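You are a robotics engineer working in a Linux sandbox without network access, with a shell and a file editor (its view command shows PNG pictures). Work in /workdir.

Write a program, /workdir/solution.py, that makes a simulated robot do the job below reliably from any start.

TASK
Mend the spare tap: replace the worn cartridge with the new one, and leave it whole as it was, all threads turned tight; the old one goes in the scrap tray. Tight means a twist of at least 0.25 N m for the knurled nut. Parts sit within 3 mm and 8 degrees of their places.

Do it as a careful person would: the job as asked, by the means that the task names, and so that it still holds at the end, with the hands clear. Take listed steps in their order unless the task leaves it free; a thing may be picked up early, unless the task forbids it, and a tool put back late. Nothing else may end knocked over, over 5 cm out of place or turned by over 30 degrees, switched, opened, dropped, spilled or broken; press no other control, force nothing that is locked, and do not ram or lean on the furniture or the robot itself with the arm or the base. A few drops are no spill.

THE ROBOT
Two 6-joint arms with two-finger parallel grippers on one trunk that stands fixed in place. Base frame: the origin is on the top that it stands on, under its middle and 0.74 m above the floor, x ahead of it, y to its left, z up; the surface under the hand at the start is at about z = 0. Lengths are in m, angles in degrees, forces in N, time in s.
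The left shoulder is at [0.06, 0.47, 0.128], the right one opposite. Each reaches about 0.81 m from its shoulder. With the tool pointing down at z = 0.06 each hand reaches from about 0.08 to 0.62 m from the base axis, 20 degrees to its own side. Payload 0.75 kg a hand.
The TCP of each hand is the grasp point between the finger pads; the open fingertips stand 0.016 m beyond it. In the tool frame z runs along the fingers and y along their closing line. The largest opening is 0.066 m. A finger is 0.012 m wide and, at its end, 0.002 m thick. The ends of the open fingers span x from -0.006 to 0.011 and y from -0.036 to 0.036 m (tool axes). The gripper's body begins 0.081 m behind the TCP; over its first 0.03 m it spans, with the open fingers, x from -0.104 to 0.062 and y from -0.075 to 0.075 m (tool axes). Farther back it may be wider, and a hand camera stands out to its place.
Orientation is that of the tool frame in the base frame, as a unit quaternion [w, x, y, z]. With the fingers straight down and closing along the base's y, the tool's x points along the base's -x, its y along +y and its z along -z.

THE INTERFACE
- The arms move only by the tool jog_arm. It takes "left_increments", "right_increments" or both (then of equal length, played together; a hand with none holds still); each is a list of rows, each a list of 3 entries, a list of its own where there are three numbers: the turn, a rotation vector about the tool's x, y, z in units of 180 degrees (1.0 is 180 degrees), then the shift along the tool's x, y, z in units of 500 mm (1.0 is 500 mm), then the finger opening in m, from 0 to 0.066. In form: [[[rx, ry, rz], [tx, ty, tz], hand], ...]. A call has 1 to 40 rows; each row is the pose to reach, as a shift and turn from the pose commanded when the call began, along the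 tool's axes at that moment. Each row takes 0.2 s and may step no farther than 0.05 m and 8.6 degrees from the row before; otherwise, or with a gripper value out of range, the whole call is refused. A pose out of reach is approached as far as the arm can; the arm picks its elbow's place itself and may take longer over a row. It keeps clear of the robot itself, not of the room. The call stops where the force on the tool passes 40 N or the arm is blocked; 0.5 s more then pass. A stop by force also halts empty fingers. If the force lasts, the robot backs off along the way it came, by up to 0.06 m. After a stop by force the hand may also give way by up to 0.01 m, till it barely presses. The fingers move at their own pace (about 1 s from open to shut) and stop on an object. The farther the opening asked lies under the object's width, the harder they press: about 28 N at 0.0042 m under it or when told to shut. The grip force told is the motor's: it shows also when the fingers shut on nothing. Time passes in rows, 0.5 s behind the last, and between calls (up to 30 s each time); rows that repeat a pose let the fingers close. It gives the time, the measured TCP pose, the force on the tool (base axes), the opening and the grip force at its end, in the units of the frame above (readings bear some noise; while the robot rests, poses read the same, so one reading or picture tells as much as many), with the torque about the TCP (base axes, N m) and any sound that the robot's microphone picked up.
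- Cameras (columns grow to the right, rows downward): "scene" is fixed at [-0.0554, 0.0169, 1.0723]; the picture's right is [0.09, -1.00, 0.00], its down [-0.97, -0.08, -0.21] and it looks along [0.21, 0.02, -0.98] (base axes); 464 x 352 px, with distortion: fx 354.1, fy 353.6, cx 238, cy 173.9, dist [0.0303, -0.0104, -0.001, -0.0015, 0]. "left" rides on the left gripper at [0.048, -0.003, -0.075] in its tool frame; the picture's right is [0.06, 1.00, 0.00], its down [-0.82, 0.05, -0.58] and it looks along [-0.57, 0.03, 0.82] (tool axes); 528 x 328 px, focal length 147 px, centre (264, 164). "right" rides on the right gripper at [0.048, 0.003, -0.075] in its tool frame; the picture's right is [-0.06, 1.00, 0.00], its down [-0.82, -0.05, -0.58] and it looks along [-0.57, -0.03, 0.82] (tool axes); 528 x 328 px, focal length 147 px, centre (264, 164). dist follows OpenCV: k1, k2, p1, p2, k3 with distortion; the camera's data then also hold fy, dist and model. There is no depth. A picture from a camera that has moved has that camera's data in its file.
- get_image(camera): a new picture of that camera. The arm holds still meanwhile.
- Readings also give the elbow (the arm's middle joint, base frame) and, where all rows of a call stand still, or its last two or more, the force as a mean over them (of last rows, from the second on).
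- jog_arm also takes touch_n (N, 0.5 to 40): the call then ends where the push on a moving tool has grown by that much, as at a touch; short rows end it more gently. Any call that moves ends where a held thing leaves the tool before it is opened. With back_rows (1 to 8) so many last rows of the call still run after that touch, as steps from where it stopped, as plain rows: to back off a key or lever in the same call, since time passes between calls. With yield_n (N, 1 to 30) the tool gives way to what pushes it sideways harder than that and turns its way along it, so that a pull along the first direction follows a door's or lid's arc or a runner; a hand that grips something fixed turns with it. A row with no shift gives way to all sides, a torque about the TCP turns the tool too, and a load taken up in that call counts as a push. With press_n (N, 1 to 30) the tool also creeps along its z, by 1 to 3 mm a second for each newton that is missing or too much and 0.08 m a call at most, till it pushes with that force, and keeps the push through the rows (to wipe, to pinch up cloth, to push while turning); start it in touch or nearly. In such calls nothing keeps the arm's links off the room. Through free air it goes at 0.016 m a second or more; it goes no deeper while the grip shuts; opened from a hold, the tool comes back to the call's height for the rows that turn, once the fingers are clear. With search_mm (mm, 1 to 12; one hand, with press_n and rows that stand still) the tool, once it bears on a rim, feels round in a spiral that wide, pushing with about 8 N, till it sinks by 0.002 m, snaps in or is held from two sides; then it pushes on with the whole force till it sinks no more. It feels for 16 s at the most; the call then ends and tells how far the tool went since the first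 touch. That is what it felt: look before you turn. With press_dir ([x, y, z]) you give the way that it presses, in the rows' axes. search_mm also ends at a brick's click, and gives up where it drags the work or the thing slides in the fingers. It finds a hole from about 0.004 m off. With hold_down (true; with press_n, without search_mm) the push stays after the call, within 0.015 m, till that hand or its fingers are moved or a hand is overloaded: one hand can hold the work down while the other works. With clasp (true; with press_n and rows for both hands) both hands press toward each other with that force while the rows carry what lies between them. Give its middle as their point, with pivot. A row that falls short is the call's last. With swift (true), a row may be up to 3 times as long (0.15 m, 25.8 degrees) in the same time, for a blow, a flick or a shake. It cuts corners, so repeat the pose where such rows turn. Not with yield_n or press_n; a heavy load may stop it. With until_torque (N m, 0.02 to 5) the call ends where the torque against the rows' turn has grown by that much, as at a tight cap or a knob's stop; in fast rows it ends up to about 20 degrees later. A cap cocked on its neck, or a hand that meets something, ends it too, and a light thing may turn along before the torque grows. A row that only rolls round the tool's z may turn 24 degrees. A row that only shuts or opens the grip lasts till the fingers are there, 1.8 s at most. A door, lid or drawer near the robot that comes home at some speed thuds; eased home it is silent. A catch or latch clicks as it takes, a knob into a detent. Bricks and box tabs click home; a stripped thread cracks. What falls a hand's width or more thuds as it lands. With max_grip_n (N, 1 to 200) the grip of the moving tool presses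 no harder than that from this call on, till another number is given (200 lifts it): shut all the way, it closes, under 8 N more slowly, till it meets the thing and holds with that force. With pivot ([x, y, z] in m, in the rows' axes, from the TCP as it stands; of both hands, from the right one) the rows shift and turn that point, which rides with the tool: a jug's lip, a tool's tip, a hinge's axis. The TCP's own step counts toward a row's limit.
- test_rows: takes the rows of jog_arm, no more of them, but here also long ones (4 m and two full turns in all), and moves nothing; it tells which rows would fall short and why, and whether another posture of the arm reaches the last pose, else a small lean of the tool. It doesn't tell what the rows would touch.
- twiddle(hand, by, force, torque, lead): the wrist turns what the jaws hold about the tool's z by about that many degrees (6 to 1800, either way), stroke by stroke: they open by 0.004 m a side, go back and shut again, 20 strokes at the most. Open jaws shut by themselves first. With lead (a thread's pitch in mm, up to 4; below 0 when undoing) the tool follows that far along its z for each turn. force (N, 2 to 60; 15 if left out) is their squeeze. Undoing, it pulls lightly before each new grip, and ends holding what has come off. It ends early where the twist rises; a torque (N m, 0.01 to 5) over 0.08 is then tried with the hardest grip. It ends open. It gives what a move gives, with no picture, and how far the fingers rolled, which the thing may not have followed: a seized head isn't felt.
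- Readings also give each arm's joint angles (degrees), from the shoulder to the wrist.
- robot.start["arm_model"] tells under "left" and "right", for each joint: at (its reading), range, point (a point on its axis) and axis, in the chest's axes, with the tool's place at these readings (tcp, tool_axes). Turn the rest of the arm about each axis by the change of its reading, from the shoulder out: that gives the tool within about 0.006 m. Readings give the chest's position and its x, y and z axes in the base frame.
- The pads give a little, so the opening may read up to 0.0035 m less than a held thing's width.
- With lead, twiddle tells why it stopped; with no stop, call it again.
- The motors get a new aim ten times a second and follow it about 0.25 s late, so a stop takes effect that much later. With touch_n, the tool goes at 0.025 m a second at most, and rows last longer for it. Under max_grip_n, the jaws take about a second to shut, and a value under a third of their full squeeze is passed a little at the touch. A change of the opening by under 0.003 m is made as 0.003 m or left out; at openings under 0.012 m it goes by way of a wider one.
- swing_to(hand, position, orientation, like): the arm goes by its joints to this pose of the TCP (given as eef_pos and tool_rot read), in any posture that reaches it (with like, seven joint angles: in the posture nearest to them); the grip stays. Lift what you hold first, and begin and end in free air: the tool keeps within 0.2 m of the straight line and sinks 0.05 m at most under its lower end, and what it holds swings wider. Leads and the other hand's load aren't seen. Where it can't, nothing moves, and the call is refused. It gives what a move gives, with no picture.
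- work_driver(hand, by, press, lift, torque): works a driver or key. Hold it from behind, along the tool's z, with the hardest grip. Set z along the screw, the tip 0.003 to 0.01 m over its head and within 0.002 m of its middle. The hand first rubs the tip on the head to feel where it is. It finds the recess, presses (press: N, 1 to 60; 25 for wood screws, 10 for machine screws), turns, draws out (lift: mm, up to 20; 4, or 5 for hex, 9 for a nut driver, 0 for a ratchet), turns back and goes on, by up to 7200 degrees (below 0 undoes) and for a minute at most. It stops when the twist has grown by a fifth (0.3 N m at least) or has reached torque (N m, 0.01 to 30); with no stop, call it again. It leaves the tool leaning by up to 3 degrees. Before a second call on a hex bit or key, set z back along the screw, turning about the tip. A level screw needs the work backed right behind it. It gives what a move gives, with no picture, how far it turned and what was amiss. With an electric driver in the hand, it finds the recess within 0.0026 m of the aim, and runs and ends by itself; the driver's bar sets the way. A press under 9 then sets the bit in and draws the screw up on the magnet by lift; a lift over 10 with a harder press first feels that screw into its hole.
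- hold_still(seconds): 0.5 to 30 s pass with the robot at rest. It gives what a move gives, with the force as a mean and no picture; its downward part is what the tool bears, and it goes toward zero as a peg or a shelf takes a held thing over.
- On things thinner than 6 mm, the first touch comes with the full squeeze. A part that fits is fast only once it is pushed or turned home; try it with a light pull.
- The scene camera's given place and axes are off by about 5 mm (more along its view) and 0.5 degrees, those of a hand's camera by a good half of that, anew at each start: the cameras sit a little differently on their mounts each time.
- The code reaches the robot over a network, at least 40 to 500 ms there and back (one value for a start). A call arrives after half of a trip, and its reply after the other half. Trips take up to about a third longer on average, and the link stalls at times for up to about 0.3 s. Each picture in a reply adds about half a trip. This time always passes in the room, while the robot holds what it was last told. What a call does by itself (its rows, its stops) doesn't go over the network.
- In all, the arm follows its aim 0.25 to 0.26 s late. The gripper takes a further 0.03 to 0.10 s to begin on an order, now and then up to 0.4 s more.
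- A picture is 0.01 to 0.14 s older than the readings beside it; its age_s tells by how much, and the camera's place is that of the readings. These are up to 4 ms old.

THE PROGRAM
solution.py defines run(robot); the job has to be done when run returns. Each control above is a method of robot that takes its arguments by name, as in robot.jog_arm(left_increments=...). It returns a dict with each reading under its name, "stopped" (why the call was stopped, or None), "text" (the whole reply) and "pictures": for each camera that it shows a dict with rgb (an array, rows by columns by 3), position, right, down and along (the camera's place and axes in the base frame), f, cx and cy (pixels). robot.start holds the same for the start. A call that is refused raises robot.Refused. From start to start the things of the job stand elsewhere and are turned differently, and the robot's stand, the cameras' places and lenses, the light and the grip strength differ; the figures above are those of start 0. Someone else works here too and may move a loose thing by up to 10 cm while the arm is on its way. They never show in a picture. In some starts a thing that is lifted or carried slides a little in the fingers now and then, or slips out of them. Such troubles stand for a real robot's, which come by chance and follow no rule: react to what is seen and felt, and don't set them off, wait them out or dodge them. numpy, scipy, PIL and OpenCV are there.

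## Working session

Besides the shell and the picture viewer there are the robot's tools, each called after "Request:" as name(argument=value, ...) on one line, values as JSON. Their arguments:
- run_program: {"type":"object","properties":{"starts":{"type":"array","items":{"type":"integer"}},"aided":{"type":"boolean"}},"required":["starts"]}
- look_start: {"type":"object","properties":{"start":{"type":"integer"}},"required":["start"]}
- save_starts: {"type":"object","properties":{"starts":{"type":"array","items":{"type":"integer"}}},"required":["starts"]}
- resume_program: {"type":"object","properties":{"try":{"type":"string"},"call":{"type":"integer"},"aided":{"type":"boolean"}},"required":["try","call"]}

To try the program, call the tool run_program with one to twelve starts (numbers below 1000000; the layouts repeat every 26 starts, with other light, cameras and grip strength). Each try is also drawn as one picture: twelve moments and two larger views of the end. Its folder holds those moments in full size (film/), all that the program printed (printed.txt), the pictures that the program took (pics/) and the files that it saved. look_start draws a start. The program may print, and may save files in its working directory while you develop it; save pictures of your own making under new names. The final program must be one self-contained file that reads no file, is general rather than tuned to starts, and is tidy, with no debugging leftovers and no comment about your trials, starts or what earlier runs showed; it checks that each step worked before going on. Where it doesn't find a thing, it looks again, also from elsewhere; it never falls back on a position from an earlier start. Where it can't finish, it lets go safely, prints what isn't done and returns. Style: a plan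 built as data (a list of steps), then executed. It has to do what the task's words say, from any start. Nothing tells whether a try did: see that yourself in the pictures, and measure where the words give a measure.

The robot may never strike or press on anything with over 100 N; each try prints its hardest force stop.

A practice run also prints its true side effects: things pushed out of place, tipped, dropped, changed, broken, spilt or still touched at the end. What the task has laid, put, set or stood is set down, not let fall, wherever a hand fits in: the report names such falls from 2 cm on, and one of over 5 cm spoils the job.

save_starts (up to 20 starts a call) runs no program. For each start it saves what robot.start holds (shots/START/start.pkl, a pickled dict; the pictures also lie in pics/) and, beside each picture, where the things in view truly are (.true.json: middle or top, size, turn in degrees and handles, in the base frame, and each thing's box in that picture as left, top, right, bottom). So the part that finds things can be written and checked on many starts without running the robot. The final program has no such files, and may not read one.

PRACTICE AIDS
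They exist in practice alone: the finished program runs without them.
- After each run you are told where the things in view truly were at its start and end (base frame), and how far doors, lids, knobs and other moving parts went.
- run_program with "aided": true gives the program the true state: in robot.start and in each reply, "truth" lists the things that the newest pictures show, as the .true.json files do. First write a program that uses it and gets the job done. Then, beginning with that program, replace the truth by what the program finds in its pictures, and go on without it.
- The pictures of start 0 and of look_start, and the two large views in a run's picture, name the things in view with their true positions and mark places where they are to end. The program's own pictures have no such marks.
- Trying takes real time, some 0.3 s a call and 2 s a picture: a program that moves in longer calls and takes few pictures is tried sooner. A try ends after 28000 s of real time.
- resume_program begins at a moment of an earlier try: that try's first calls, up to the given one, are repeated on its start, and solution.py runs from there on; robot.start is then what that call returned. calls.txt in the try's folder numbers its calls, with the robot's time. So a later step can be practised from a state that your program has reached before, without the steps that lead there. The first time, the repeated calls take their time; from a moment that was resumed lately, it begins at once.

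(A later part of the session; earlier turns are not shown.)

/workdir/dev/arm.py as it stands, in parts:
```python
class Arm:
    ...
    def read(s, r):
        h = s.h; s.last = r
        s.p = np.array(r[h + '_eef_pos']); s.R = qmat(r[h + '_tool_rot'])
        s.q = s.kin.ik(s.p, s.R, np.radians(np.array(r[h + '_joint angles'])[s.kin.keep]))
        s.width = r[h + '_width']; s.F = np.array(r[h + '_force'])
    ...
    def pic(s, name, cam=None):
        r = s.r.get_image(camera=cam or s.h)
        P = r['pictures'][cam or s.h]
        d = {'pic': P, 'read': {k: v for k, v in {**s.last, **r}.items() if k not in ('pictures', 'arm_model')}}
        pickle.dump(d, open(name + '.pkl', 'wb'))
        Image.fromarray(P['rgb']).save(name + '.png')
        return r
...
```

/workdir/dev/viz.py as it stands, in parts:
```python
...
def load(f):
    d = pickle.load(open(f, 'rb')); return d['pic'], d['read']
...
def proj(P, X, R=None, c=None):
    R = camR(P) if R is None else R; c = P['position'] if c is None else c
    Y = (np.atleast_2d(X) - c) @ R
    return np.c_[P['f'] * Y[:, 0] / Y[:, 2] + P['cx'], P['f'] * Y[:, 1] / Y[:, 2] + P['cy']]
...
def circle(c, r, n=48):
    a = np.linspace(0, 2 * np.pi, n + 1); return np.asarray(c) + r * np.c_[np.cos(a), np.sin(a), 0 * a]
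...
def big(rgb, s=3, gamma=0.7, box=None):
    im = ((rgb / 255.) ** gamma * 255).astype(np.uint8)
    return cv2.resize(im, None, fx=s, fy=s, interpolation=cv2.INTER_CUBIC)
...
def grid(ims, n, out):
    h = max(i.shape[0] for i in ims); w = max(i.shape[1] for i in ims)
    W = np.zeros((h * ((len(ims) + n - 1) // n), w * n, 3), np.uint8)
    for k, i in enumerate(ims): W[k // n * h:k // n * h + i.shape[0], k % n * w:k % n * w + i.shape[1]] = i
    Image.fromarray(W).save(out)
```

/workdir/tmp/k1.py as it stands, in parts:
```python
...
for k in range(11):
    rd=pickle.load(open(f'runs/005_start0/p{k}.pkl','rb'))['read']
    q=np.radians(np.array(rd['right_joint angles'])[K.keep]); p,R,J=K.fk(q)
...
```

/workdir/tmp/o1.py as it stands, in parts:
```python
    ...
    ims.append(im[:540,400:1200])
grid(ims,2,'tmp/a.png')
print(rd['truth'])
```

Request:
resume_program(try="010_start0", call=105, aided=true)

```text
start 0: the program ran to its end; ended at 320 s after 4 calls; force stops 1, the hardest at 47 N; side effects: mixer body is still touched; mixer nut is still touched; picture: runs/012_start0/film.png
truly, at the start (base frame, m): spare tap middle [0.225, -0.034, 0.067], turned -106.0 degrees; new cartridge middle [0.124, 0.138, 0.041], turned -79.0 degrees; mixer handle middle [0.224, -0.034, 0.177], turned -106.0 degrees; dome cover middle [0.254, -0.043, 0.139], turned -106.0 degrees; scrap tray top [0.131, -0.227, 0.004], turned -89.0 degrees; scrap tray middle [0.131, -0.227, 0.013], turned -89.0 degrees; leaflet middle [0.457, 0.027, 0.133], turned -86.0 degrees; parts tray middle [0.157, 0.206, 0.006], turned -79.0 degrees
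truly, at the end (base frame, m): spare tap middle [0.233, -0.037, 0.067], turned -101.0 degrees; new cartridge middle [0.124, 0.138, 0.041], turned -79.0 degrees; limiter ring middle [0.261, -0.042, 0.156], turned -125.0 degrees; mixer handle middle [0.272, -0.157, 0.012], turned -104.0 degrees; knurled nut middle [0.262, -0.042, 0.14], turned -124.0 degrees; dome cover middle [0.304, -0.245, 0.024], turned -104.0 degrees; worn cartridge middle [0.261, -0.042, 0.144], turned -100.0 degrees; scrap tray top [0.131, -0.227, 0.004], turned -89.0 degrees; leaflet middle [0.457, 0.027, 0.133], turned -86.0 degrees; scrap tray middle [0.131, -0.227, 0.013], turned -89.0 degrees; parts tray middle [0.157, 0.206, 0.006], turned -79.0 degrees
 t=272.2 r [255.3 -49.7 141.4] [   1.4   -2.5 -141.1] F [-0.7, -2.7, -2.1] T [0.04, -0.06, 0.02] w 0.0658 g 0.2 ['stops so far: 1, the hardest at 47 N', 'fingers rolled: -533.0', 'strokes: 6']
   TRUTH {'name': 'spare tap', 'centre': [0.233, -0.037, 0.067], 'size': [0.15, 0.179, 0.133], 'yaw': -101.0, 'tilt': 0, 'foot_top_z': [0.0, 0.133]}
   TRUTH {'name': 'limiter ring', 'centre': [0.262, -0.042, 0.156], 'size': [0.028, 0.028, 0.008], 'yaw': 61.0, 'tilt': 0, 'foot_top_z': [0.152, 0.16]}
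   TRUTH {'name': 'knurled nut', 'centre': [0.262, -0.042, 0.139], 'size': [0.046, 0.046, 0.025], 'yaw': 62.0, 'tilt': 0, 'foot_top_z': [0.127, 0.152]}
   TRUTH {'name': 'worn cartridge', 'centre': [0.261, -0.042, 0.144], 'size': [0.03, 0.032, 0.074], 'yaw': -100.0, 'tilt': 0, 'foot_top_z': [0.107, 0.181]}
 t=319.2 r [259.7 -42.9 130.2] [-1.2  2.7 37.2] F [0.2, 3.2, 0.1] T [-0.04, -0.02, -0.05] w 0.0494 g 27.6 ['stops so far: 1, the hardest at 47 N', 'fingers rolled: -180.0', 'strokes: 2', 'stopped: the grip shut on nothing']
   TRUTH {'name': 'spare tap', 'centre': [0.233, -0.037, 0.067], 'size': [0.15, 0.179, 0.133], 'yaw': -101.0, 'tilt': 0, 'foot_top_z': [0.0, 0.133]}
   TRUTH {'name': 'limiter ring', 'centre': [0.261, -0.042, 0.156], 'size': [0.028, 0.028, 0.008], 'yaw': -125.0, 'tilt': 0, 'foot_top_z': [0.152, 0.16]}
   TRUTH {'name': 'knurled nut', 'centre': [0.262, -0.042, 0.14], 'size': [0.046, 0.046, 0.025], 'yaw': -124.0, 'tilt': 0, 'foot_top_z': [0.127, 0.152]}
   TRUTH {'name': 'worn cartridge', 'centre': [0.261, -0.042, 0.144], 'size': [0.03, 0.032, 0.074], 'yaw': -100.0, 'tilt': 0, 'foot_top_z': [0.107, 0.181]}
```

```bash
cd /workdir; cat runs/012_start0/printed.txt; tail -5 runs/012_start0/calls.txt
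```

```text
 t=272.2 r [255.3 -49.7 141.4] [   1.4   -2.5 -141.1] F [-0.7, -2.7, -2.1] T [0.04, -0.06, 0.02] w 0.0658 g 0.2 ['stops so far: 1, the hardest at 47 N', 'fingers rolled: -533.0', 'strokes: 6']
   TRUTH {'name': 'spare tap', 'centre': [0.233, -0.037, 0.067], 'size': [0.15, 0.179, 0.133], 'yaw': -101.0, 'tilt': 0, 'foot_top_z': [0.0, 0.133]}
   TRUTH {'name': 'limiter ring', 'centre': [0.262, -0.042, 0.156], 'size': [0.028, 0.028, 0.008], 'yaw': 61.0, 'tilt': 0, 'foot_top_z': [0.152, 0.16]}
   TRUTH {'name': 'knurled nut', 'centre': [0.262, -0.042, 0.139], 'size': [0.046, 0.046, 0.025], 'yaw': 62.0, 'tilt': 0, 'foot_top_z': [0.127, 0.152]}
   TRUTH {'name': 'worn cartridge', 'centre': [0.261, -0.042, 0.144], 'size': [0.03, 0.032, 0.074], 'yaw': -100.0, 'tilt': 0, 'foot_top_z': [0.107, 0.181]}
 t=319.2 r [259.7 -42.9 130.2] [-1.2  2.7 37.2] F [0.2, 3.2, 0.1] T [-0.04, -0.02, -0.05] w 0.0494 g 27.6 ['stops so far: 1, the hardest at 47 N', 'fingers rolled: -180.0', 'strokes: 2', 'stopped: the grip shut on nothing']
   TRUTH {'name': 'spare tap', 'centre': [0.233, -0.037, 0.067], 'size': [0.15, 0.179, 0.133], 'yaw': -101.0, 'tilt': 0, 'foot_top_z': [0.0, 0.133]}
   TRUTH {'name': 'limiter ring', 'centre': [0.261, -0.042, 0.156], 'size': [0.028, 0.028, 0.008], 'yaw': -125.0, 'tilt': 0, 'foot_top_z': [0.152, 0.16]}
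   TRUTH {'name': 'knurled nut', 'centre': [0.262, -0.042, 0.14], 'size': [0.046, 0.046, 0.025], 'yaw': -124.0, 'tilt': 0, 'foot_top_z': [0.127, 0.152]}
   TRUTH {'name': 'worn cartridge', 'centre': [0.261, -0.042, 0.144], 'size': [0.03, 0.032, 0.074], 'yaw': -100.0, 'tilt': 0, 'foot_top_z': [0.107, 0.181]}
105 189.3 s twiddle
106 272.2 s twiddle
107 272.6 s get_image
108 319.2 s twiddle
109 319.5 s get_image
```

```bash
cd /workdir; cat > tmp/o2.py <<'EOF'
import sys; sys.path.insert(0,'dev')
from viz import *
ims=[]
for f in ('011_start0/s001','011_start5/s001','011_start12/s001','011_start23/s001'):
    P,rd=load(f'runs/{f}.pkl')
    rgb=P['rgb'].astype(float)
    b=(rgb[...,2]-rgb[...,0])/(rgb[...,2]+rgb[...,0]+10)
    ims.append(big(P['rgb'],4)[:720,700:1400])
    ims.append(big(np.repeat(np.clip(128+b*400,0,255)[...,None],3,2),4,1)[:720,700:1400])
grid(ims[0::2][:2]+ims[1::2][:2],2,'tmp/a.png')
grid(ims[0::2][2:]+ims[1::2][2:],2,'tmp/b.png')
EOF
python3 tmp/o2.py
```

```text
(no output)
```

View /workdir/tmp/b.png

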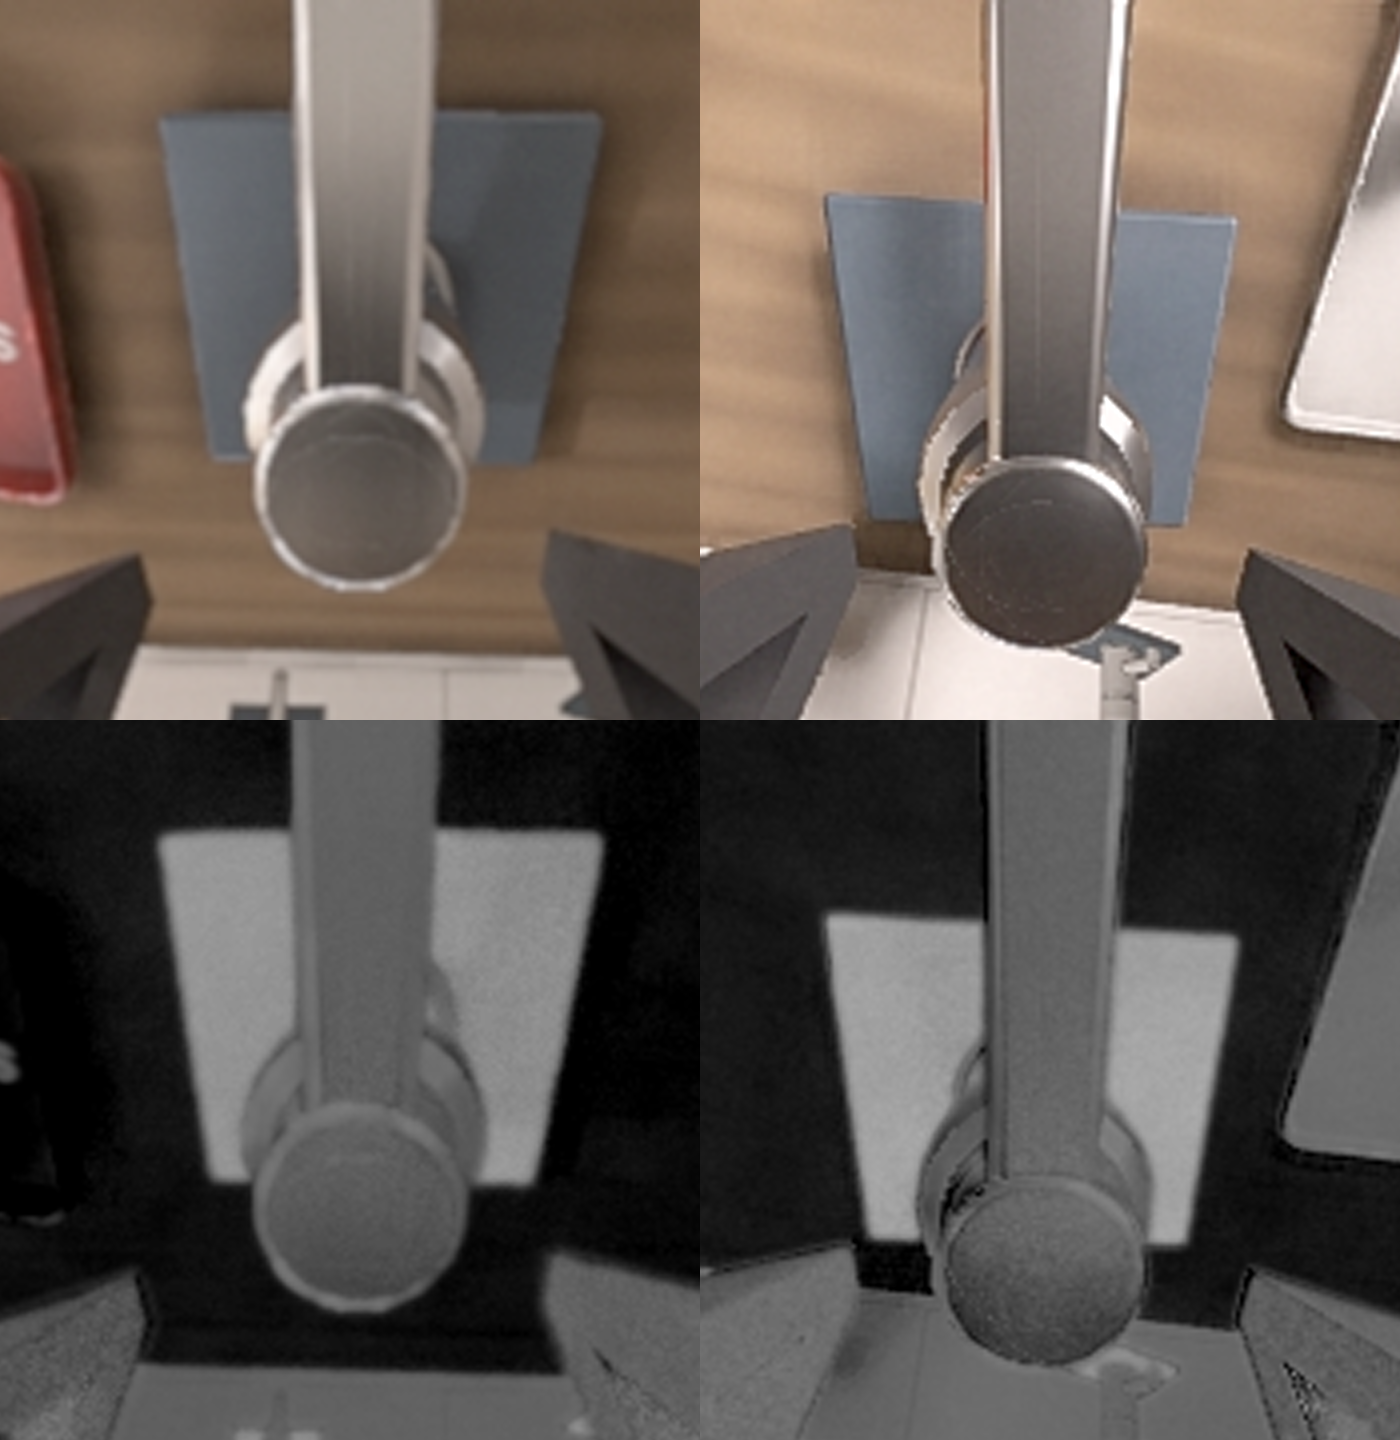

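```bash
cd /workdir; cat > dev/fit0.py <<'EOF'
import numpy as np, cv2, math
from scipy.spatial.transform import Rotation as Rot
def turn(v): return Rot.from_rotvec(v).as_matrix()
def rz(d): return Rot.from_euler('z', d, degrees=True).as_matrix()
def ring(r, z, n=40):
    a = np.arange(n) * 2 * np.pi / n
    return np.c_[r * np.cos(a), r * np.sin(a), np.full(n, z)]
def lathe(*rz_): return np.vstack([ring(r, z) for r, z in rz_])
def box(x, y, z): return np.array([[a, b, c] for a in x for b in y for c in z], float)

class Shot:
    def __init__(s, pic):
        s.pic = pic; s.rgb = pic['rgb']
        im = cv2.GaussianBlur(pic['rgb'].astype(np.float32), (0, 0), .6)
        r, g, b = cv2.split(im)
        s.planes = np.dstack([(b - r) / (b + r + 12), (r - g) / (r + g + 12), (g - b) / (g + b + 12), np.sqrt((r + g + b) / 765)])
        s.R = np.array([pic['right'], pic['down'], pic['along']]).T; s.R = Rot.from_matrix(s.R).as_matrix()
        s.c = np.array(pic['position']); s.f = pic['f']; s.mid = np.array([pic['cx'], pic['cy']]) - .5
    def px(s, Y): return s.f * Y[..., :2] / np.maximum(Y[..., 2:], 1e-3) + s.mid
    def at(s, uv):
        uv = uv.astype(np.float32)
        return cv2.remap(s.planes, uv[..., 0], uv[..., 1], cv2.INTER_LINEAR, borderMode=cv2.BORDER_REPLICATE)

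KINDS = {'blue': ([5, 0, 0, 0], 0), 'any': ([4, 0, 0, 5], 1), 'dark': ([0, 0, 0, -6], 0), 'bright': ([0, 0, 0, 6], 0), 'red': ([0, 5, -3, 0], 0), 'gold': ([0, 0, 5, 0], 0), 'all': ([3, 3, 3, 5], 1)}
def samples(shot, solids, M, gap=2.):
    R, t = M; h, w = shot.rgb.shape[:2]
    cover = np.zeros((h, w), np.uint8); out = []
    for k, (cloud, kind, curves) in list(enumerate(solids))[::-1]:
        uv = shot.px(cloud @ R.T + t).astype(np.float32)
        idx = cv2.convexHull(uv, returnPoints=False)[:, 0]
        for j, (loop, kd) in enumerate(([(cloud[idx], kind)] if kind else []) + list(curves)):
            u = shot.px(loop @ R.T + t); du = np.roll(u, -1, 0) - u
            L = np.linalg.norm(du, axis=1) + 1e-9; cum = np.r_[0, np.cumsum(L)]
            d = np.arange(gap / 2, min(cum[-1], 3000), gap); i = np.searchsorted(cum, d) - 1; a = ((d - cum[i]) / L[i])[:, None]
            z0 = (loop @ R.T + t)[:, 2:]; z1 = np.roll(z0, -1, 0)
            b = a * z0[i] / (a * z0[i] + (1 - a) * z1[i])
            X = loop[i] * (1 - b) + np.roll(loop, -1, 0)[i] * b; p = u[i] + du[i] * a
            n = np.c_[du[i, 1], -du[i, 0]] / L[i, None] * np.sign((u[:, 0] * du[:, 1] - u[:, 1] * du[:, 0]).sum())
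            ok = (p > 2).all(1) & (p < [w - 3, h - 3]).all(1)
            ok[ok] = cover[np.round(p[ok, 1]).astype(int), np.round(p[ok, 0]).astype(int)] == 0
            out.append((X[ok], p[ok], n[ok], np.tile(KINDS[kd][0], (ok.sum(), 1)), np.full(ok.sum(), KINDS[kd][1]), np.full(ok.sum(), k * 10 + j)))
        hull = np.round(np.clip(uv[idx], -2000, 2000)).astype(np.int32)
        cv2.fillConvexPoly(cover, hull, 1); cv2.polylines(cover, [hull], True, 1, 3)
    return [np.concatenate(x) for x in zip(*out)]
def response(shot, p, n, W, unsigned):
    d = (shot.at(p - .8 * n) - shot.at(p + .8 * n)) * W
    return np.where(unsigned, np.linalg.norm(d, axis=-1), d.sum(-1))
def edges(shot, p, n, W, U, reach):
    s = np.arange(-reach, reach + .01, .25)
    r = response(shot, p[:, None] + n[:, None] * s[:, None], n[:, None], W[:, None], U[:, None])
    peak = (r[:, 1:-1] >= r[:, :-2]) & (r[:, 1:-1] > r[:, 2:])
    k = np.argmax(np.where(peak, r[:, 1:-1] * np.exp(-.5 * (s[1:-1] / reach) ** 2), 0), 1) + 1; i = np.arange(len(p))
    lo = np.maximum(k - 2, 0); hi = np.minimum(k + 2, len(s) - 1)
    a, b, c = r[i, lo], r[i, k], r[i, hi]
    off = s[k] + np.clip(.25 * (a - c) / np.minimum(a - 2 * b + c, -1e-6), -.3, .3)
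    return off, np.where(peak[i, k - 1], np.clip(b / .5, 0, 1), 0) ** 2
def shift(shot, p, n, W, U, reach):
    g = np.arange(-reach, reach + .1); g = np.stack(np.meshgrid(g, g), -1).reshape(-1, 2)
    r = np.clip(response(shot, p[None] + g[:, None], n[None], W[None], U[None]), 0, .8).mean(1)
    return g[np.argmax(r)], r.max()
EOF
cat > tmp/f1.py <<'EOF'
import sys; sys.path.insert(0,'dev')
from viz import load,big,poly,grid,glob,json
from fit0 import *
np.set_printoptions(precision=2,suppress=True,linewidth=200,floatmode='fixed',sign=' ')
def qmat(q): return Rot.from_quat([q[1], q[2], q[3], q[0]]).as_matrix()
def model(hub_r=.019,hub_z=.189,th=.014):
    return [(box([-.06,.06],[-.075,.075],[0,th]),'blue',[]),
      (np.vstack([ring(.012,.04)+[-.107,0,0],ring(.012,.08)+[-.107,0,0],ring(.012,.06),ring(.012,.04)]),None,[]),
      (lathe((.03,th),(.0265,.156),(.022,.162)),None,[]),
      (lathe((hub_r,.165),(hub_r,hub_z)),None,[(ring(hub_r,hub_z),'any')]),
      (box([-.08,-.017],[-.01,.01],[.18,.19]),None,[])]
def pose(shot,rd,h,x):
    p=np.array(rd[h+'_eef_pos']); D=turn([x[4],x[5],0])
    Rc=D@shot.R; c=p+D@(shot.c-p)
    return Rc.T@rz(np.degrees(x[3])), Rc.T@(x[:3]-c)
def fit(shot,rd,h,sol,x):
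    x=x.copy(); x0=x.copy(); sig=np.array([.02,.02,.02,.2,.1,.1])
    for it,reach in enumerate([0,4,3,2,2,1.5,1.5]):
        M=pose(shot,rd,h,x); X,p,n,W,U,I=samples(shot,sol,M)
        if reach==0:
            off=np.zeros(len(p)); w=np.ones(len(p))
            for k in set(I):
                m=I==k; g,sc=shift(shot,p[m],n[m],W[m],U[m],16); off[m]=n[m]@g
        else: off,w=edges(shot,p,n,W,U,reach)
        J=[]
        for j in range(6):
            y=x.copy(); y[j]+=1e-4; R,t=pose(shot,rd,h,y); J.append(((shot.px(X@R.T+t)-p)*n).sum(1)/1e-4)
        J=np.array(J).T; d=np.zeros(6)
        for k in range(5):
            ww=w/(1+((off-J@d)/(max(reach,1.2)*.3 if reach else 99))**2)
            H=J.T@(J*ww[:,None])/.25+np.diag(sig**-2); d=np.linalg.solve(H,J.T@(ww*off)/.25-(x-x0)/sig**2)
        x+=d
    return x,(p,n,off,w,I),np.sqrt(np.diag(np.linalg.inv(H)))
if __name__=='__main__':
  ims=[]
  for run,pat in (('005_start0','p'),('011_start0','s'),('011_start5','s'),('011_start12','s'),('011_start23','s')):
    print(run)
    for k,f in enumerate(sorted(glob.glob(f'runs/{run}/{pat}*.pkl'))):
        P,rd=load(f); h='left' if run in('011_start5','011_start23') else 'right'
        T={t['name']:t for t in rd['truth']}
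        x=np.r_[T['dome cover']['centre'][:2],0,np.radians(T['spare tap']['yaw']+90),0,0]
        s=Shot(P); y,(p,n,off,w,I),sd=fit(s,rd,h,model(),x)
        print(f[-8:],(y-x)[:3]*1000,np.degrees(y-x)[3:],'sd',sd[:3]*1000,np.degrees(sd[3:]),[round(float(np.average(off[I==k],weights=w[I==k]+1e-6)),2) for k in set(I)],np.array(rd[h+'_force']))
        if k==1:
            im=big(P['rgb'],4)
            for q,ww in zip(p,w): cv2.circle(im,tuple(np.round((q+.5)*4-.5).astype(int)),1,(0,255,0) if ww>.3 else (255,0,0),-1)
            ims.append(im[:720,800:1330])
  grid(ims,3,'tmp/a.png')
EOF
python3 tmp/f1.py
```

```text
005_start0
0/p0.pkl [-1.07 -1.22 -0.03] [-0.05 -0.51 -2.57] sd [ 0.32  0.22  0.38] [ 0.10  0.06  0.08] [0.02, -0.08] [-2.40 -6.10 -2.90]
0/p1.pkl [-1.79 -3.06  0.28] [-0.17 -1.13 -2.41] sd [ 0.18  0.13  0.31] [ 0.09  0.04  0.06] [0.07, -0.5] [-2.30 -6.20 -2.80]
/p10.pkl [ 0.80 -4.80 -8.35] [-0.30 -1.73 -2.90] sd [ 0.22  0.24  0.44] [ 0.17  0.08  0.08] [0.02, 0.01] [ 0.30  2.60  2.70]
0/p2.pkl [-3.89 -2.24 -0.42] [-0.47 -0.70 -1.80] sd [ 0.25  0.16  0.29] [ 0.10  0.05  0.08] [0.06, -0.44] [ 1.90  6.50  3.00]
0/p3.pkl [ 1.42 -2.81 -0.72] [-0.10 -1.15 -2.89] sd [ 0.13  0.11  0.25] [ 0.13  0.04  0.06] [0.08, -0.48] [-4.30 -5.00 -3.50]
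0/p4.pkl [-5.17 -0.54  0.20] [-0.49 -0.08 -1.77] sd [ 0.25  0.12  0.48] [ 0.14  0.05  0.08] [-0.05, -0.13] [ 2.80  5.90  2.70]
0/p5.pkl [-2.89 -3.36 -1.70] [-0.58 -0.57 -2.39] sd [ 0.23  0.19  0.48] [ 0.14  0.07  0.07] [0.15, -0.32] [ 2.20  7.30  1.90]
0/p6.pkl [-4.46 -5.60  0.88] [-0.55 -0.97 -1.82] sd [ 0.15  0.17  0.39] [ 0.11  0.06  0.05] [0.02, -0.19] [ 2.40  5.90  1.70]
0/p7.pkl [-2.10 -7.17  0.70] [-0.45 -1.39 -2.20] sd [ 0.16  0.14  0.35] [ 0.10  0.05  0.05] [-0.0, -0.16] [ 0.50  0.50 -1.00]
0/p8.pkl [-5.42 -3.56 -0.14] [-0.49 -0.59 -1.75] sd [ 0.19  0.21  0.47] [ 0.12  0.07  0.06] [0.01, -0.15] [-2.60 -4.30 -2.00]
0/p9.pkl [-5.77 -1.42  0.24] [-0.30 -0.60 -1.50] sd [ 0.26  0.16  0.31] [ 0.10  0.05  0.08] [-0.04, -0.03] [ 0.50  1.10  1.10]
011_start0
s001.pkl [-4.90 -2.44 -0.22] [-0.49 -0.76 -1.70] sd [ 0.22  0.17  0.27] [ 0.10  0.05  0.07] [0.03, -0.32] [ 1.50  3.60  1.60]
s009.pkl [-5.22 -2.05 -0.11] [-0.51 -0.62 -1.45] sd [ 0.22  0.14  0.25] [ 0.09  0.05  0.08] [0.04, -0.21] [-1.50 -2.90 -2.50]
s017.pkl [-4.85 -0.91  0.01] [-0.45 -0.40 -1.61] sd [ 0.25  0.17  0.30] [ 0.09  0.05  0.08] [0.02, -0.21] [-1.10 -4.00 -1.60]
s025.pkl [-4.60 -2.04 -0.24] [-0.45 -0.71 -1.67] sd [ 0.24  0.16  0.29] [ 0.09  0.05  0.08] [0.03, -0.34] [ 1.10  2.90  1.00]
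s033.pkl [-5.44 -1.88 -0.14] [-0.54 -0.64 -1.39] sd [ 0.22  0.13  0.25] [ 0.09  0.05  0.08] [0.02, -0.22] [-1.10 -1.90 -1.20]
s041.pkl [-4.58 -2.21 -0.13] [-0.40 -0.72 -1.70] sd [ 0.25  0.18  0.30] [ 0.10  0.05  0.08] [0.03, -0.28] [-2.90 -5.40 -2.40]
s045.pkl [-4.29 -2.69 -0.14] [-0.37 -0.84 -1.78] sd [ 0.24  0.14  0.30] [ 0.10  0.05  0.08] [0.03, -0.34] [-0.50  0.20  0.50]
s049.pkl [-5.28 -2.02 -0.03] [-0.52 -0.63 -1.46] sd [ 0.23  0.16  0.26] [ 0.09  0.05  0.08] [0.04, -0.22] [ 3.10  5.90  2.90]
s053.pkl [-5.35 -0.63  0.07] [-0.45 -0.35 -1.55] sd [ 0.25  0.16  0.28] [ 0.09  0.05  0.08] [0.01, -0.14] [ 2.00  4.00  1.30]
s057.pkl [-6.26 -1.21 -0.17] [-0.56 -0.37 -1.22] sd [ 0.29  0.19  0.29] [ 0.10  0.06  0.09] [-0.01, -0.15] [ 3.30  5.60  2.10]
s061.pkl [-1.92 -0.70  0.44] [-0.45 -0.46 -2.40] sd [ 0.18  0.14  0.28] [ 0.08  0.05  0.06] [0.02, -0.09] [ 1.20  1.40  2.20]
s065.pkl [-5.15 -1.20  0.07] [-0.49 -0.54 -1.55] sd [ 0.20  0.15  0.26] [ 0.09  0.05  0.07] [0.0, -0.11] [ 3.10  6.30  1.60]
s069.pkl [-4.73 -2.66 -0.14] [-0.37 -0.89 -1.74] sd [ 0.22  0.15  0.27] [ 0.09  0.05  0.07] [0.04, -0.29] [-1.90 -4.10 -2.40]
s072.pkl [-4.44 -2.08  0.02] [-0.36 -0.71 -1.65] sd [ 0.25  0.17  0.30] [ 0.10  0.05  0.08] [0.04, -0.27] [ 1.40  4.30  1.70]
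s073.pkl [-5.25 -1.09  0.03] [-0.36 -0.44 -1.54] sd [ 0.25  0.20  0.29] [ 0.10  0.06  0.08] [0.01, -0.22] [ 2.30  6.40  2.30]
s074.pkl [-4.50 -2.99 -0.06] [-0.42 -0.89 -1.71] sd [ 0.25  0.14  0.31] [ 0.09  0.05  0.08] [0.01, -0.24] [ 1.90  1.10  0.00]
s075.pkl [-4.37 -2.76 -0.15] [-0.41 -0.95 -1.81] sd [ 0.22  0.13  0.28] [ 0.09  0.04  0.07] [0.02, -0.31] [ 0.70  4.70  1.80]
s076.pkl [-4.64 -2.39  0.07] [-0.43 -0.77 -1.64] sd [ 0.23  0.16  0.28] [ 0.09  0.05  0.08] [0.03, -0.2] [ 1.40  1.70  0.60]
s077.pkl [-5.42 -1.17  0.16] [-0.39 -0.48 -1.49] sd [ 0.24  0.18  0.28] [ 0.10  0.06  0.08] [0.0, -0.08] [ 0.70  2.60  1.40]
011_start5
s001.pkl [-1.76  2.61 12.14] [-2.51 -2.54  3.54] sd [ 0.18  0.11  0.24] [ 0.11  0.04  0.07] [0.02, -0.23] [ 2.20 -2.80  1.60]
s009.pkl [ 4.74  3.95  4.77] [-2.61 -1.46  1.49] sd [ 0.18  0.10  0.24] [ 0.12  0.06  0.07] [-0.02, -0.07] [-0.80  2.10 -2.00]
s017.pkl [-2.79  3.42 12.62] [-2.42 -2.36  3.61] sd [ 0.22  0.14  0.29] [ 0.11  0.05  0.08] [0.01, -0.24] [-2.30  4.60 -2.30]
s025.pkl [-1.88  2.76 12.38] [-2.46 -2.53  3.51] sd [ 0.19  0.12  0.26] [ 0.11  0.05  0.07] [0.02, -0.15] [-0.10 -2.60  1.60]
s033.pkl [-2.61  3.19 12.77] [-2.66 -2.37  3.95] sd [ 0.20  0.10  0.24] [ 0.11  0.04  0.08] [-0.02, -0.07] [-0.60  1.60 -2.30]
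s041.pkl [-2.08  3.47 12.20] [-2.54 -2.31  3.57] sd [ 0.21  0.12  0.28] [ 0.10  0.05  0.08] [0.04, -0.17] [ 2.40 -6.30  1.40]
s045.pkl [-2.48  2.57 12.37] [-2.42 -2.53  3.64] sd [ 0.20  0.12  0.25] [ 0.11  0.05  0.07] [-0.01, -0.13] [ 1.60 -2.50  0.40]
s049.pkl [-2.27  2.39 12.47] [-2.46 -2.53  3.69] sd [ 0.21  0.13  0.26] [ 0.11  0.05  0.08] [-0.01, -0.07] [ 0.70 -2.20  1.80]
s053.pkl [-2.68  2.30 12.40] [-2.44 -2.57  3.77] sd [ 0.23  0.13  0.28] [ 0.11  0.05  0.08] [-0.02, 0.01] [-1.60  2.90 -2.20]
s057.pkl [-3.30  2.34 12.42] [-2.47 -2.29  4.10] sd [ 0.37  0.18  0.32] [ 0.13  0.06  0.12] [0.01, -0.09] [-2.30  5.10 -2.00]
s061.pkl [-1.94  3.65 12.92] [-2.45 -2.39  3.42] sd [ 0.15  0.10  0.25] [ 0.13  0.04  0.06] [0.01, -0.14] [-1.70  5.20 -2.20]
s065.pkl [-2.47  3.26 12.58] [-2.47 -2.31  3.79] sd [ 0.29  0.15  0.33] [ 0.13  0.05  0.10] [-0.01, -0.12] [-1.70  4.90 -2.00]
s069.pkl [-2.70  4.11 13.19] [-2.51 -2.17  3.79] sd [ 0.24  0.12  0.30] [ 0.14  0.05  0.09] [-0.05, 0.01] [-1.50  1.90 -1.80]
s072.pkl [-2.29  3.65 12.50] [-2.54 -2.28  3.61] sd [ 0.20  0.12  0.27] [ 0.11  0.04  0.07] [0.02, -0.18] [ 2.10 -5.10  1.80]
s073.pkl [-2.51  2.80 12.37] [-2.45 -2.42  3.70] sd [ 0.21  0.12  0.26] [ 0.11  0.05  0.07] [-0.04, -0.11] [-1.10  5.00 -1.50]
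s074.pkl [-2.06  2.88 12.89] [-2.33 -2.51  3.63] sd [ 0.19  0.12  0.26] [ 0.12  0.04  0.07] [-0.04, -0.02] [ 1.10 -0.90 -0.50]
s075.pkl [-2.38  2.75 12.71] [-2.45 -2.58  3.79] sd [ 0.21  0.11  0.27] [ 0.12  0.04  0.08] [-0.05, 0.04] [ 2.10 -3.60  0.70]
s076.pkl [-2.35  3.05 12.22] [-2.56 -2.43  3.68] sd [ 0.21  0.12  0.27] [ 0.11  0.04  0.08] [-0.02, -0.09] [ 1.00 -2.80  0.20]
s077.pkl [-2.34  2.20 12.24] [-2.55 -2.53  3.70] sd [ 0.21  0.12  0.26] [ 0.11  0.05  0.08] [-0.02, -0.14] [-0.20 -1.00  0.40]
011_start12
s001.pkl [-5.02  1.71 -2.59] [-4.53 -1.16 -6.55] sd [ 0.50  0.12  0.37] [ 0.32  0.13  0.86] [-0.01, -0.01] [ 0.10  0.10  2.10]
s009.pkl [-3.32 -1.02  0.59] [ -7.36  -3.17 -14.91] sd [ 0.24  0.10  0.30] [ 0.29  0.08  0.41] [0.1, -0.09] [-1.00 -3.90 -1.60]
s017.pkl [-5.24 -0.55  3.28] [ -6.33  -3.02 -12.99] sd [ 0.38  0.10  0.30] [ 0.30  0.10  0.61] [0.13, -0.01] [-1.00 -2.80 -2.40]
s025.pkl [-6.29 -0.05  3.62] [ -6.54  -2.85 -12.31] sd [ 0.33  0.11  0.29] [ 0.28  0.09  0.55] [0.15, -0.05] [ 0.10  0.80  1.30]
s033.pkl [-11.15   0.38  -3.17] [-0.54 -0.25  6.81] sd [ 0.33  0.10  0.36] [ 0.43  0.09  0.69] [0.04, -0.04] [-1.10 -1.70  0.00]
s041.pkl [-7.04  1.06 -2.38] [ 2.00 -2.09 -3.64] sd [ 0.21  0.12  0.36] [ 0.35  0.07  0.15] [0.12, 0.01] [-0.70 -2.20 -1.80]
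s045.pkl [-4.80  1.08 -2.36] [-4.79 -1.24 -7.06] sd [ 0.36  0.11  0.38] [ 0.29  0.10  0.58] [-0.01, 0.04] [ 0.00  0.20 -0.70]
s049.pkl [-4.01 -1.46  0.88] [ -6.60  -2.98 -12.79] sd [ 0.27  0.10  0.33] [ 0.30  0.10  0.56] [0.15, -0.08] [ 2.20  4.50  0.50]
s053.pkl [-4.61  0.90 -2.10] [-4.94 -1.32 -7.58] sd [ 0.40  0.11  0.39] [ 0.33  0.13  0.79] [-0.04, -0.02] [ 1.30  3.50  0.10]
s057.pkl [-8.10 -1.28  5.50] [ -5.89  -2.67 -10.75] sd [ 0.28  0.10  0.34] [ 0.28  0.09  0.49] [0.15, -0.14] [ 1.50  3.80  1.60]
s061.pkl [-13.38   2.43  -0.00] [-0.97 -0.41  6.95] sd [ 0.17  0.11  0.34] [ 0.39  0.08  0.23] [-0.01, -0.04] [-0.30  1.60  2.00]
s065.pkl [-3.66 -1.11 -2.33] [-4.92 -2.07 -7.81] sd [ 0.39  0.11  0.35] [ 0.29  0.10  0.60] [-0.0, 0.02] [ 1.30  4.10  1.40]
s069.pkl [-1.52 -0.79  2.97] [ -7.36  -3.70 -17.76] sd [ 0.38  0.12  0.31] [ 0.38  0.10  0.49] [-0.0, -0.0] [ 0.00 -1.10 -0.40]
s072.pkl [-8.18  0.96 -2.20] [ 2.84 -2.00 -1.53] sd [ 0.19  0.10  0.34] [ 0.34  0.07  0.17] [0.15, 0.03] [-0.10 -1.50 -1.90]
s073.pkl [-5.61  1.12 -2.18] [-3.63 -1.08 -5.57] sd [ 0.25  0.10  0.34] [ 0.11  0.05  0.08] [-0.03, -0.01] [ 0.40  0.90  0.90]
s074.pkl [-5.35 -0.10  2.77] [ -6.39  -2.99 -12.63] sd [ 0.36  0.11  0.30] [ 0.29  0.09  0.56] [0.14, -0.09] [-0.20  2.30  0.30]
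s075.pkl [-4.51  1.55 -2.38] [-4.56 -1.30 -7.17] sd [ 0.36  0.11  0.36] [ 0.28  0.10  0.60] [-0.01, 0.02] [ 0.30 -0.70 -0.50]
s076.pkl [-2.09 -0.20 -7.51] [-3.82 -1.23 -6.63] sd [ 0.25  0.10  0.32] [ 0.11  0.05  0.08] [0.19, 0.01] [-0.10 -0.80 -0.10]
s077.pkl [-1.07 -1.04  3.74] [ -8.32  -3.73 -18.36] sd [ 0.38  0.12  0.39] [ 0.40  0.13  0.67] [0.05, 0.01] [-0.40 -0.90 -0.70]
011_start23
s001.pkl [-6.06 -3.25  4.10] [ 0.90  0.47  1.95] sd [ 0.19  0.11  0.25] [ 0.10  0.04  0.07] [0.07, -0.25] [ 2.80 -5.50  1.80]
s009.pkl [-5.05 -4.12  4.02] [ 0.80  0.22  1.74] sd [ 0.16  0.10  0.22] [ 0.09  0.04  0.06] [0.05, -0.16] [ 0.20 -0.20 -2.20]
s017.pkl [-6.80 -2.46  4.64] [ 0.88  0.67  2.01] sd [ 0.21  0.13  0.29] [ 0.10  0.05  0.07] [-0.01, -0.07] [-1.40  4.50 -2.20]
s025.pkl [-6.11 -3.25  4.40] [ 0.92  0.49  2.01] sd [ 0.19  0.11  0.25] [ 0.09  0.04  0.07] [0.03, -0.12] [ 2.30 -3.80  2.50]
s033.pkl [-4.98 -4.65  4.17] [ 0.79  0.20  1.64] sd [ 0.16  0.10  0.23] [ 0.09  0.04  0.06] [0.04, -0.18] [-0.80  1.50 -1.70]
s041.pkl [-6.48 -2.61  4.68] [ 0.85  0.65  1.91] sd [ 0.18  0.11  0.26] [ 0.10  0.04  0.06] [-0.0, -0.07] [ 1.90 -4.80  1.10]
s045.pkl [-6.28 -3.28  4.08] [ 0.86  0.48  1.95] sd [ 0.20  0.12  0.26] [ 0.10  0.05  0.07] [-0.0, -0.22] [ 1.70 -3.50 -0.50]
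s049.pkl [-6.57 -2.83  3.92] [ 0.85  0.58  1.92] sd [ 0.22  0.12  0.28] [ 0.10  0.05  0.07] [-0.0, -0.17] [ 1.00 -0.50  1.10]
s053.pkl [-5.53 -4.30  3.96] [ 0.82  0.21  1.65] sd [ 0.24  0.14  0.29] [ 0.10  0.05  0.08] [-0.02, -0.2] [ 0.60 -2.10  0.70]
s057.pkl [-6.86 -4.07  3.84] [ 0.80  0.31  1.99] sd [ 0.28  0.17  0.30] [ 0.11  0.06  0.09] [0.01, -0.22] [-2.40  4.80 -2.40]
s061.pkl [-5.40 -3.85  4.46] [ 0.81  0.33  1.62] sd [ 0.20  0.11  0.28] [ 0.10  0.04  0.07] [0.07, -0.2] [-2.40  5.70 -2.30]
s065.pkl [-6.79 -3.58  4.53] [ 0.84  0.41  2.06] sd [ 0.24  0.14  0.31] [ 0.11  0.05  0.08] [-0.05, -0.05] [-2.10  5.20 -3.20]
s069.pkl [-6.48 -4.17  4.61] [ 0.78  0.28  2.00] sd [ 0.18  0.12  0.25] [ 0.10  0.05  0.07] [-0.02, -0.17] [-0.90  2.00 -2.50]
s072.pkl [-6.27 -2.85  4.47] [ 0.82  0.61  1.87] sd [ 0.19  0.11  0.27] [ 0.10  0.04  0.07] [0.02, -0.11] [-2.00  2.10 -1.60]
s073.pkl [-5.99 -3.15  4.26] [ 0.90  0.53  1.90] sd [ 0.21  0.12  0.27] [ 0.10  0.04  0.07] [0.02, -0.19] [-1.80  1.90 -2.50]
s074.pkl [-6.10 -3.48  4.15] [ 0.82  0.45  1.93] sd [ 0.18  0.11  0.27] [ 0.10  0.04  0.07] [0.01, -0.15] [-0.30 -0.70 -0.40]
s075.pkl [-6.41 -3.19  4.48] [ 0.80  0.49  1.98] sd [ 0.19  0.11  0.26] [ 0.10  0.04  0.07] [-0.0, -0.1] [-2.10  3.70 -2.30]
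s076.pkl [-6.27 -3.00  4.02] [ 0.88  0.56  1.96] sd [ 0.20  0.11  0.26] [ 0.10  0.04  0.07] [0.02, -0.15] [ 1.50 -2.50  0.70]
s077.pkl [-5.60 -4.28  3.91] [ 0.87  0.21  1.69] sd [ 0.19  0.12  0.27] [ 0.10  0.04  0.07] [0.03, -0.25] [-0.60  1.80 -1.90]
```

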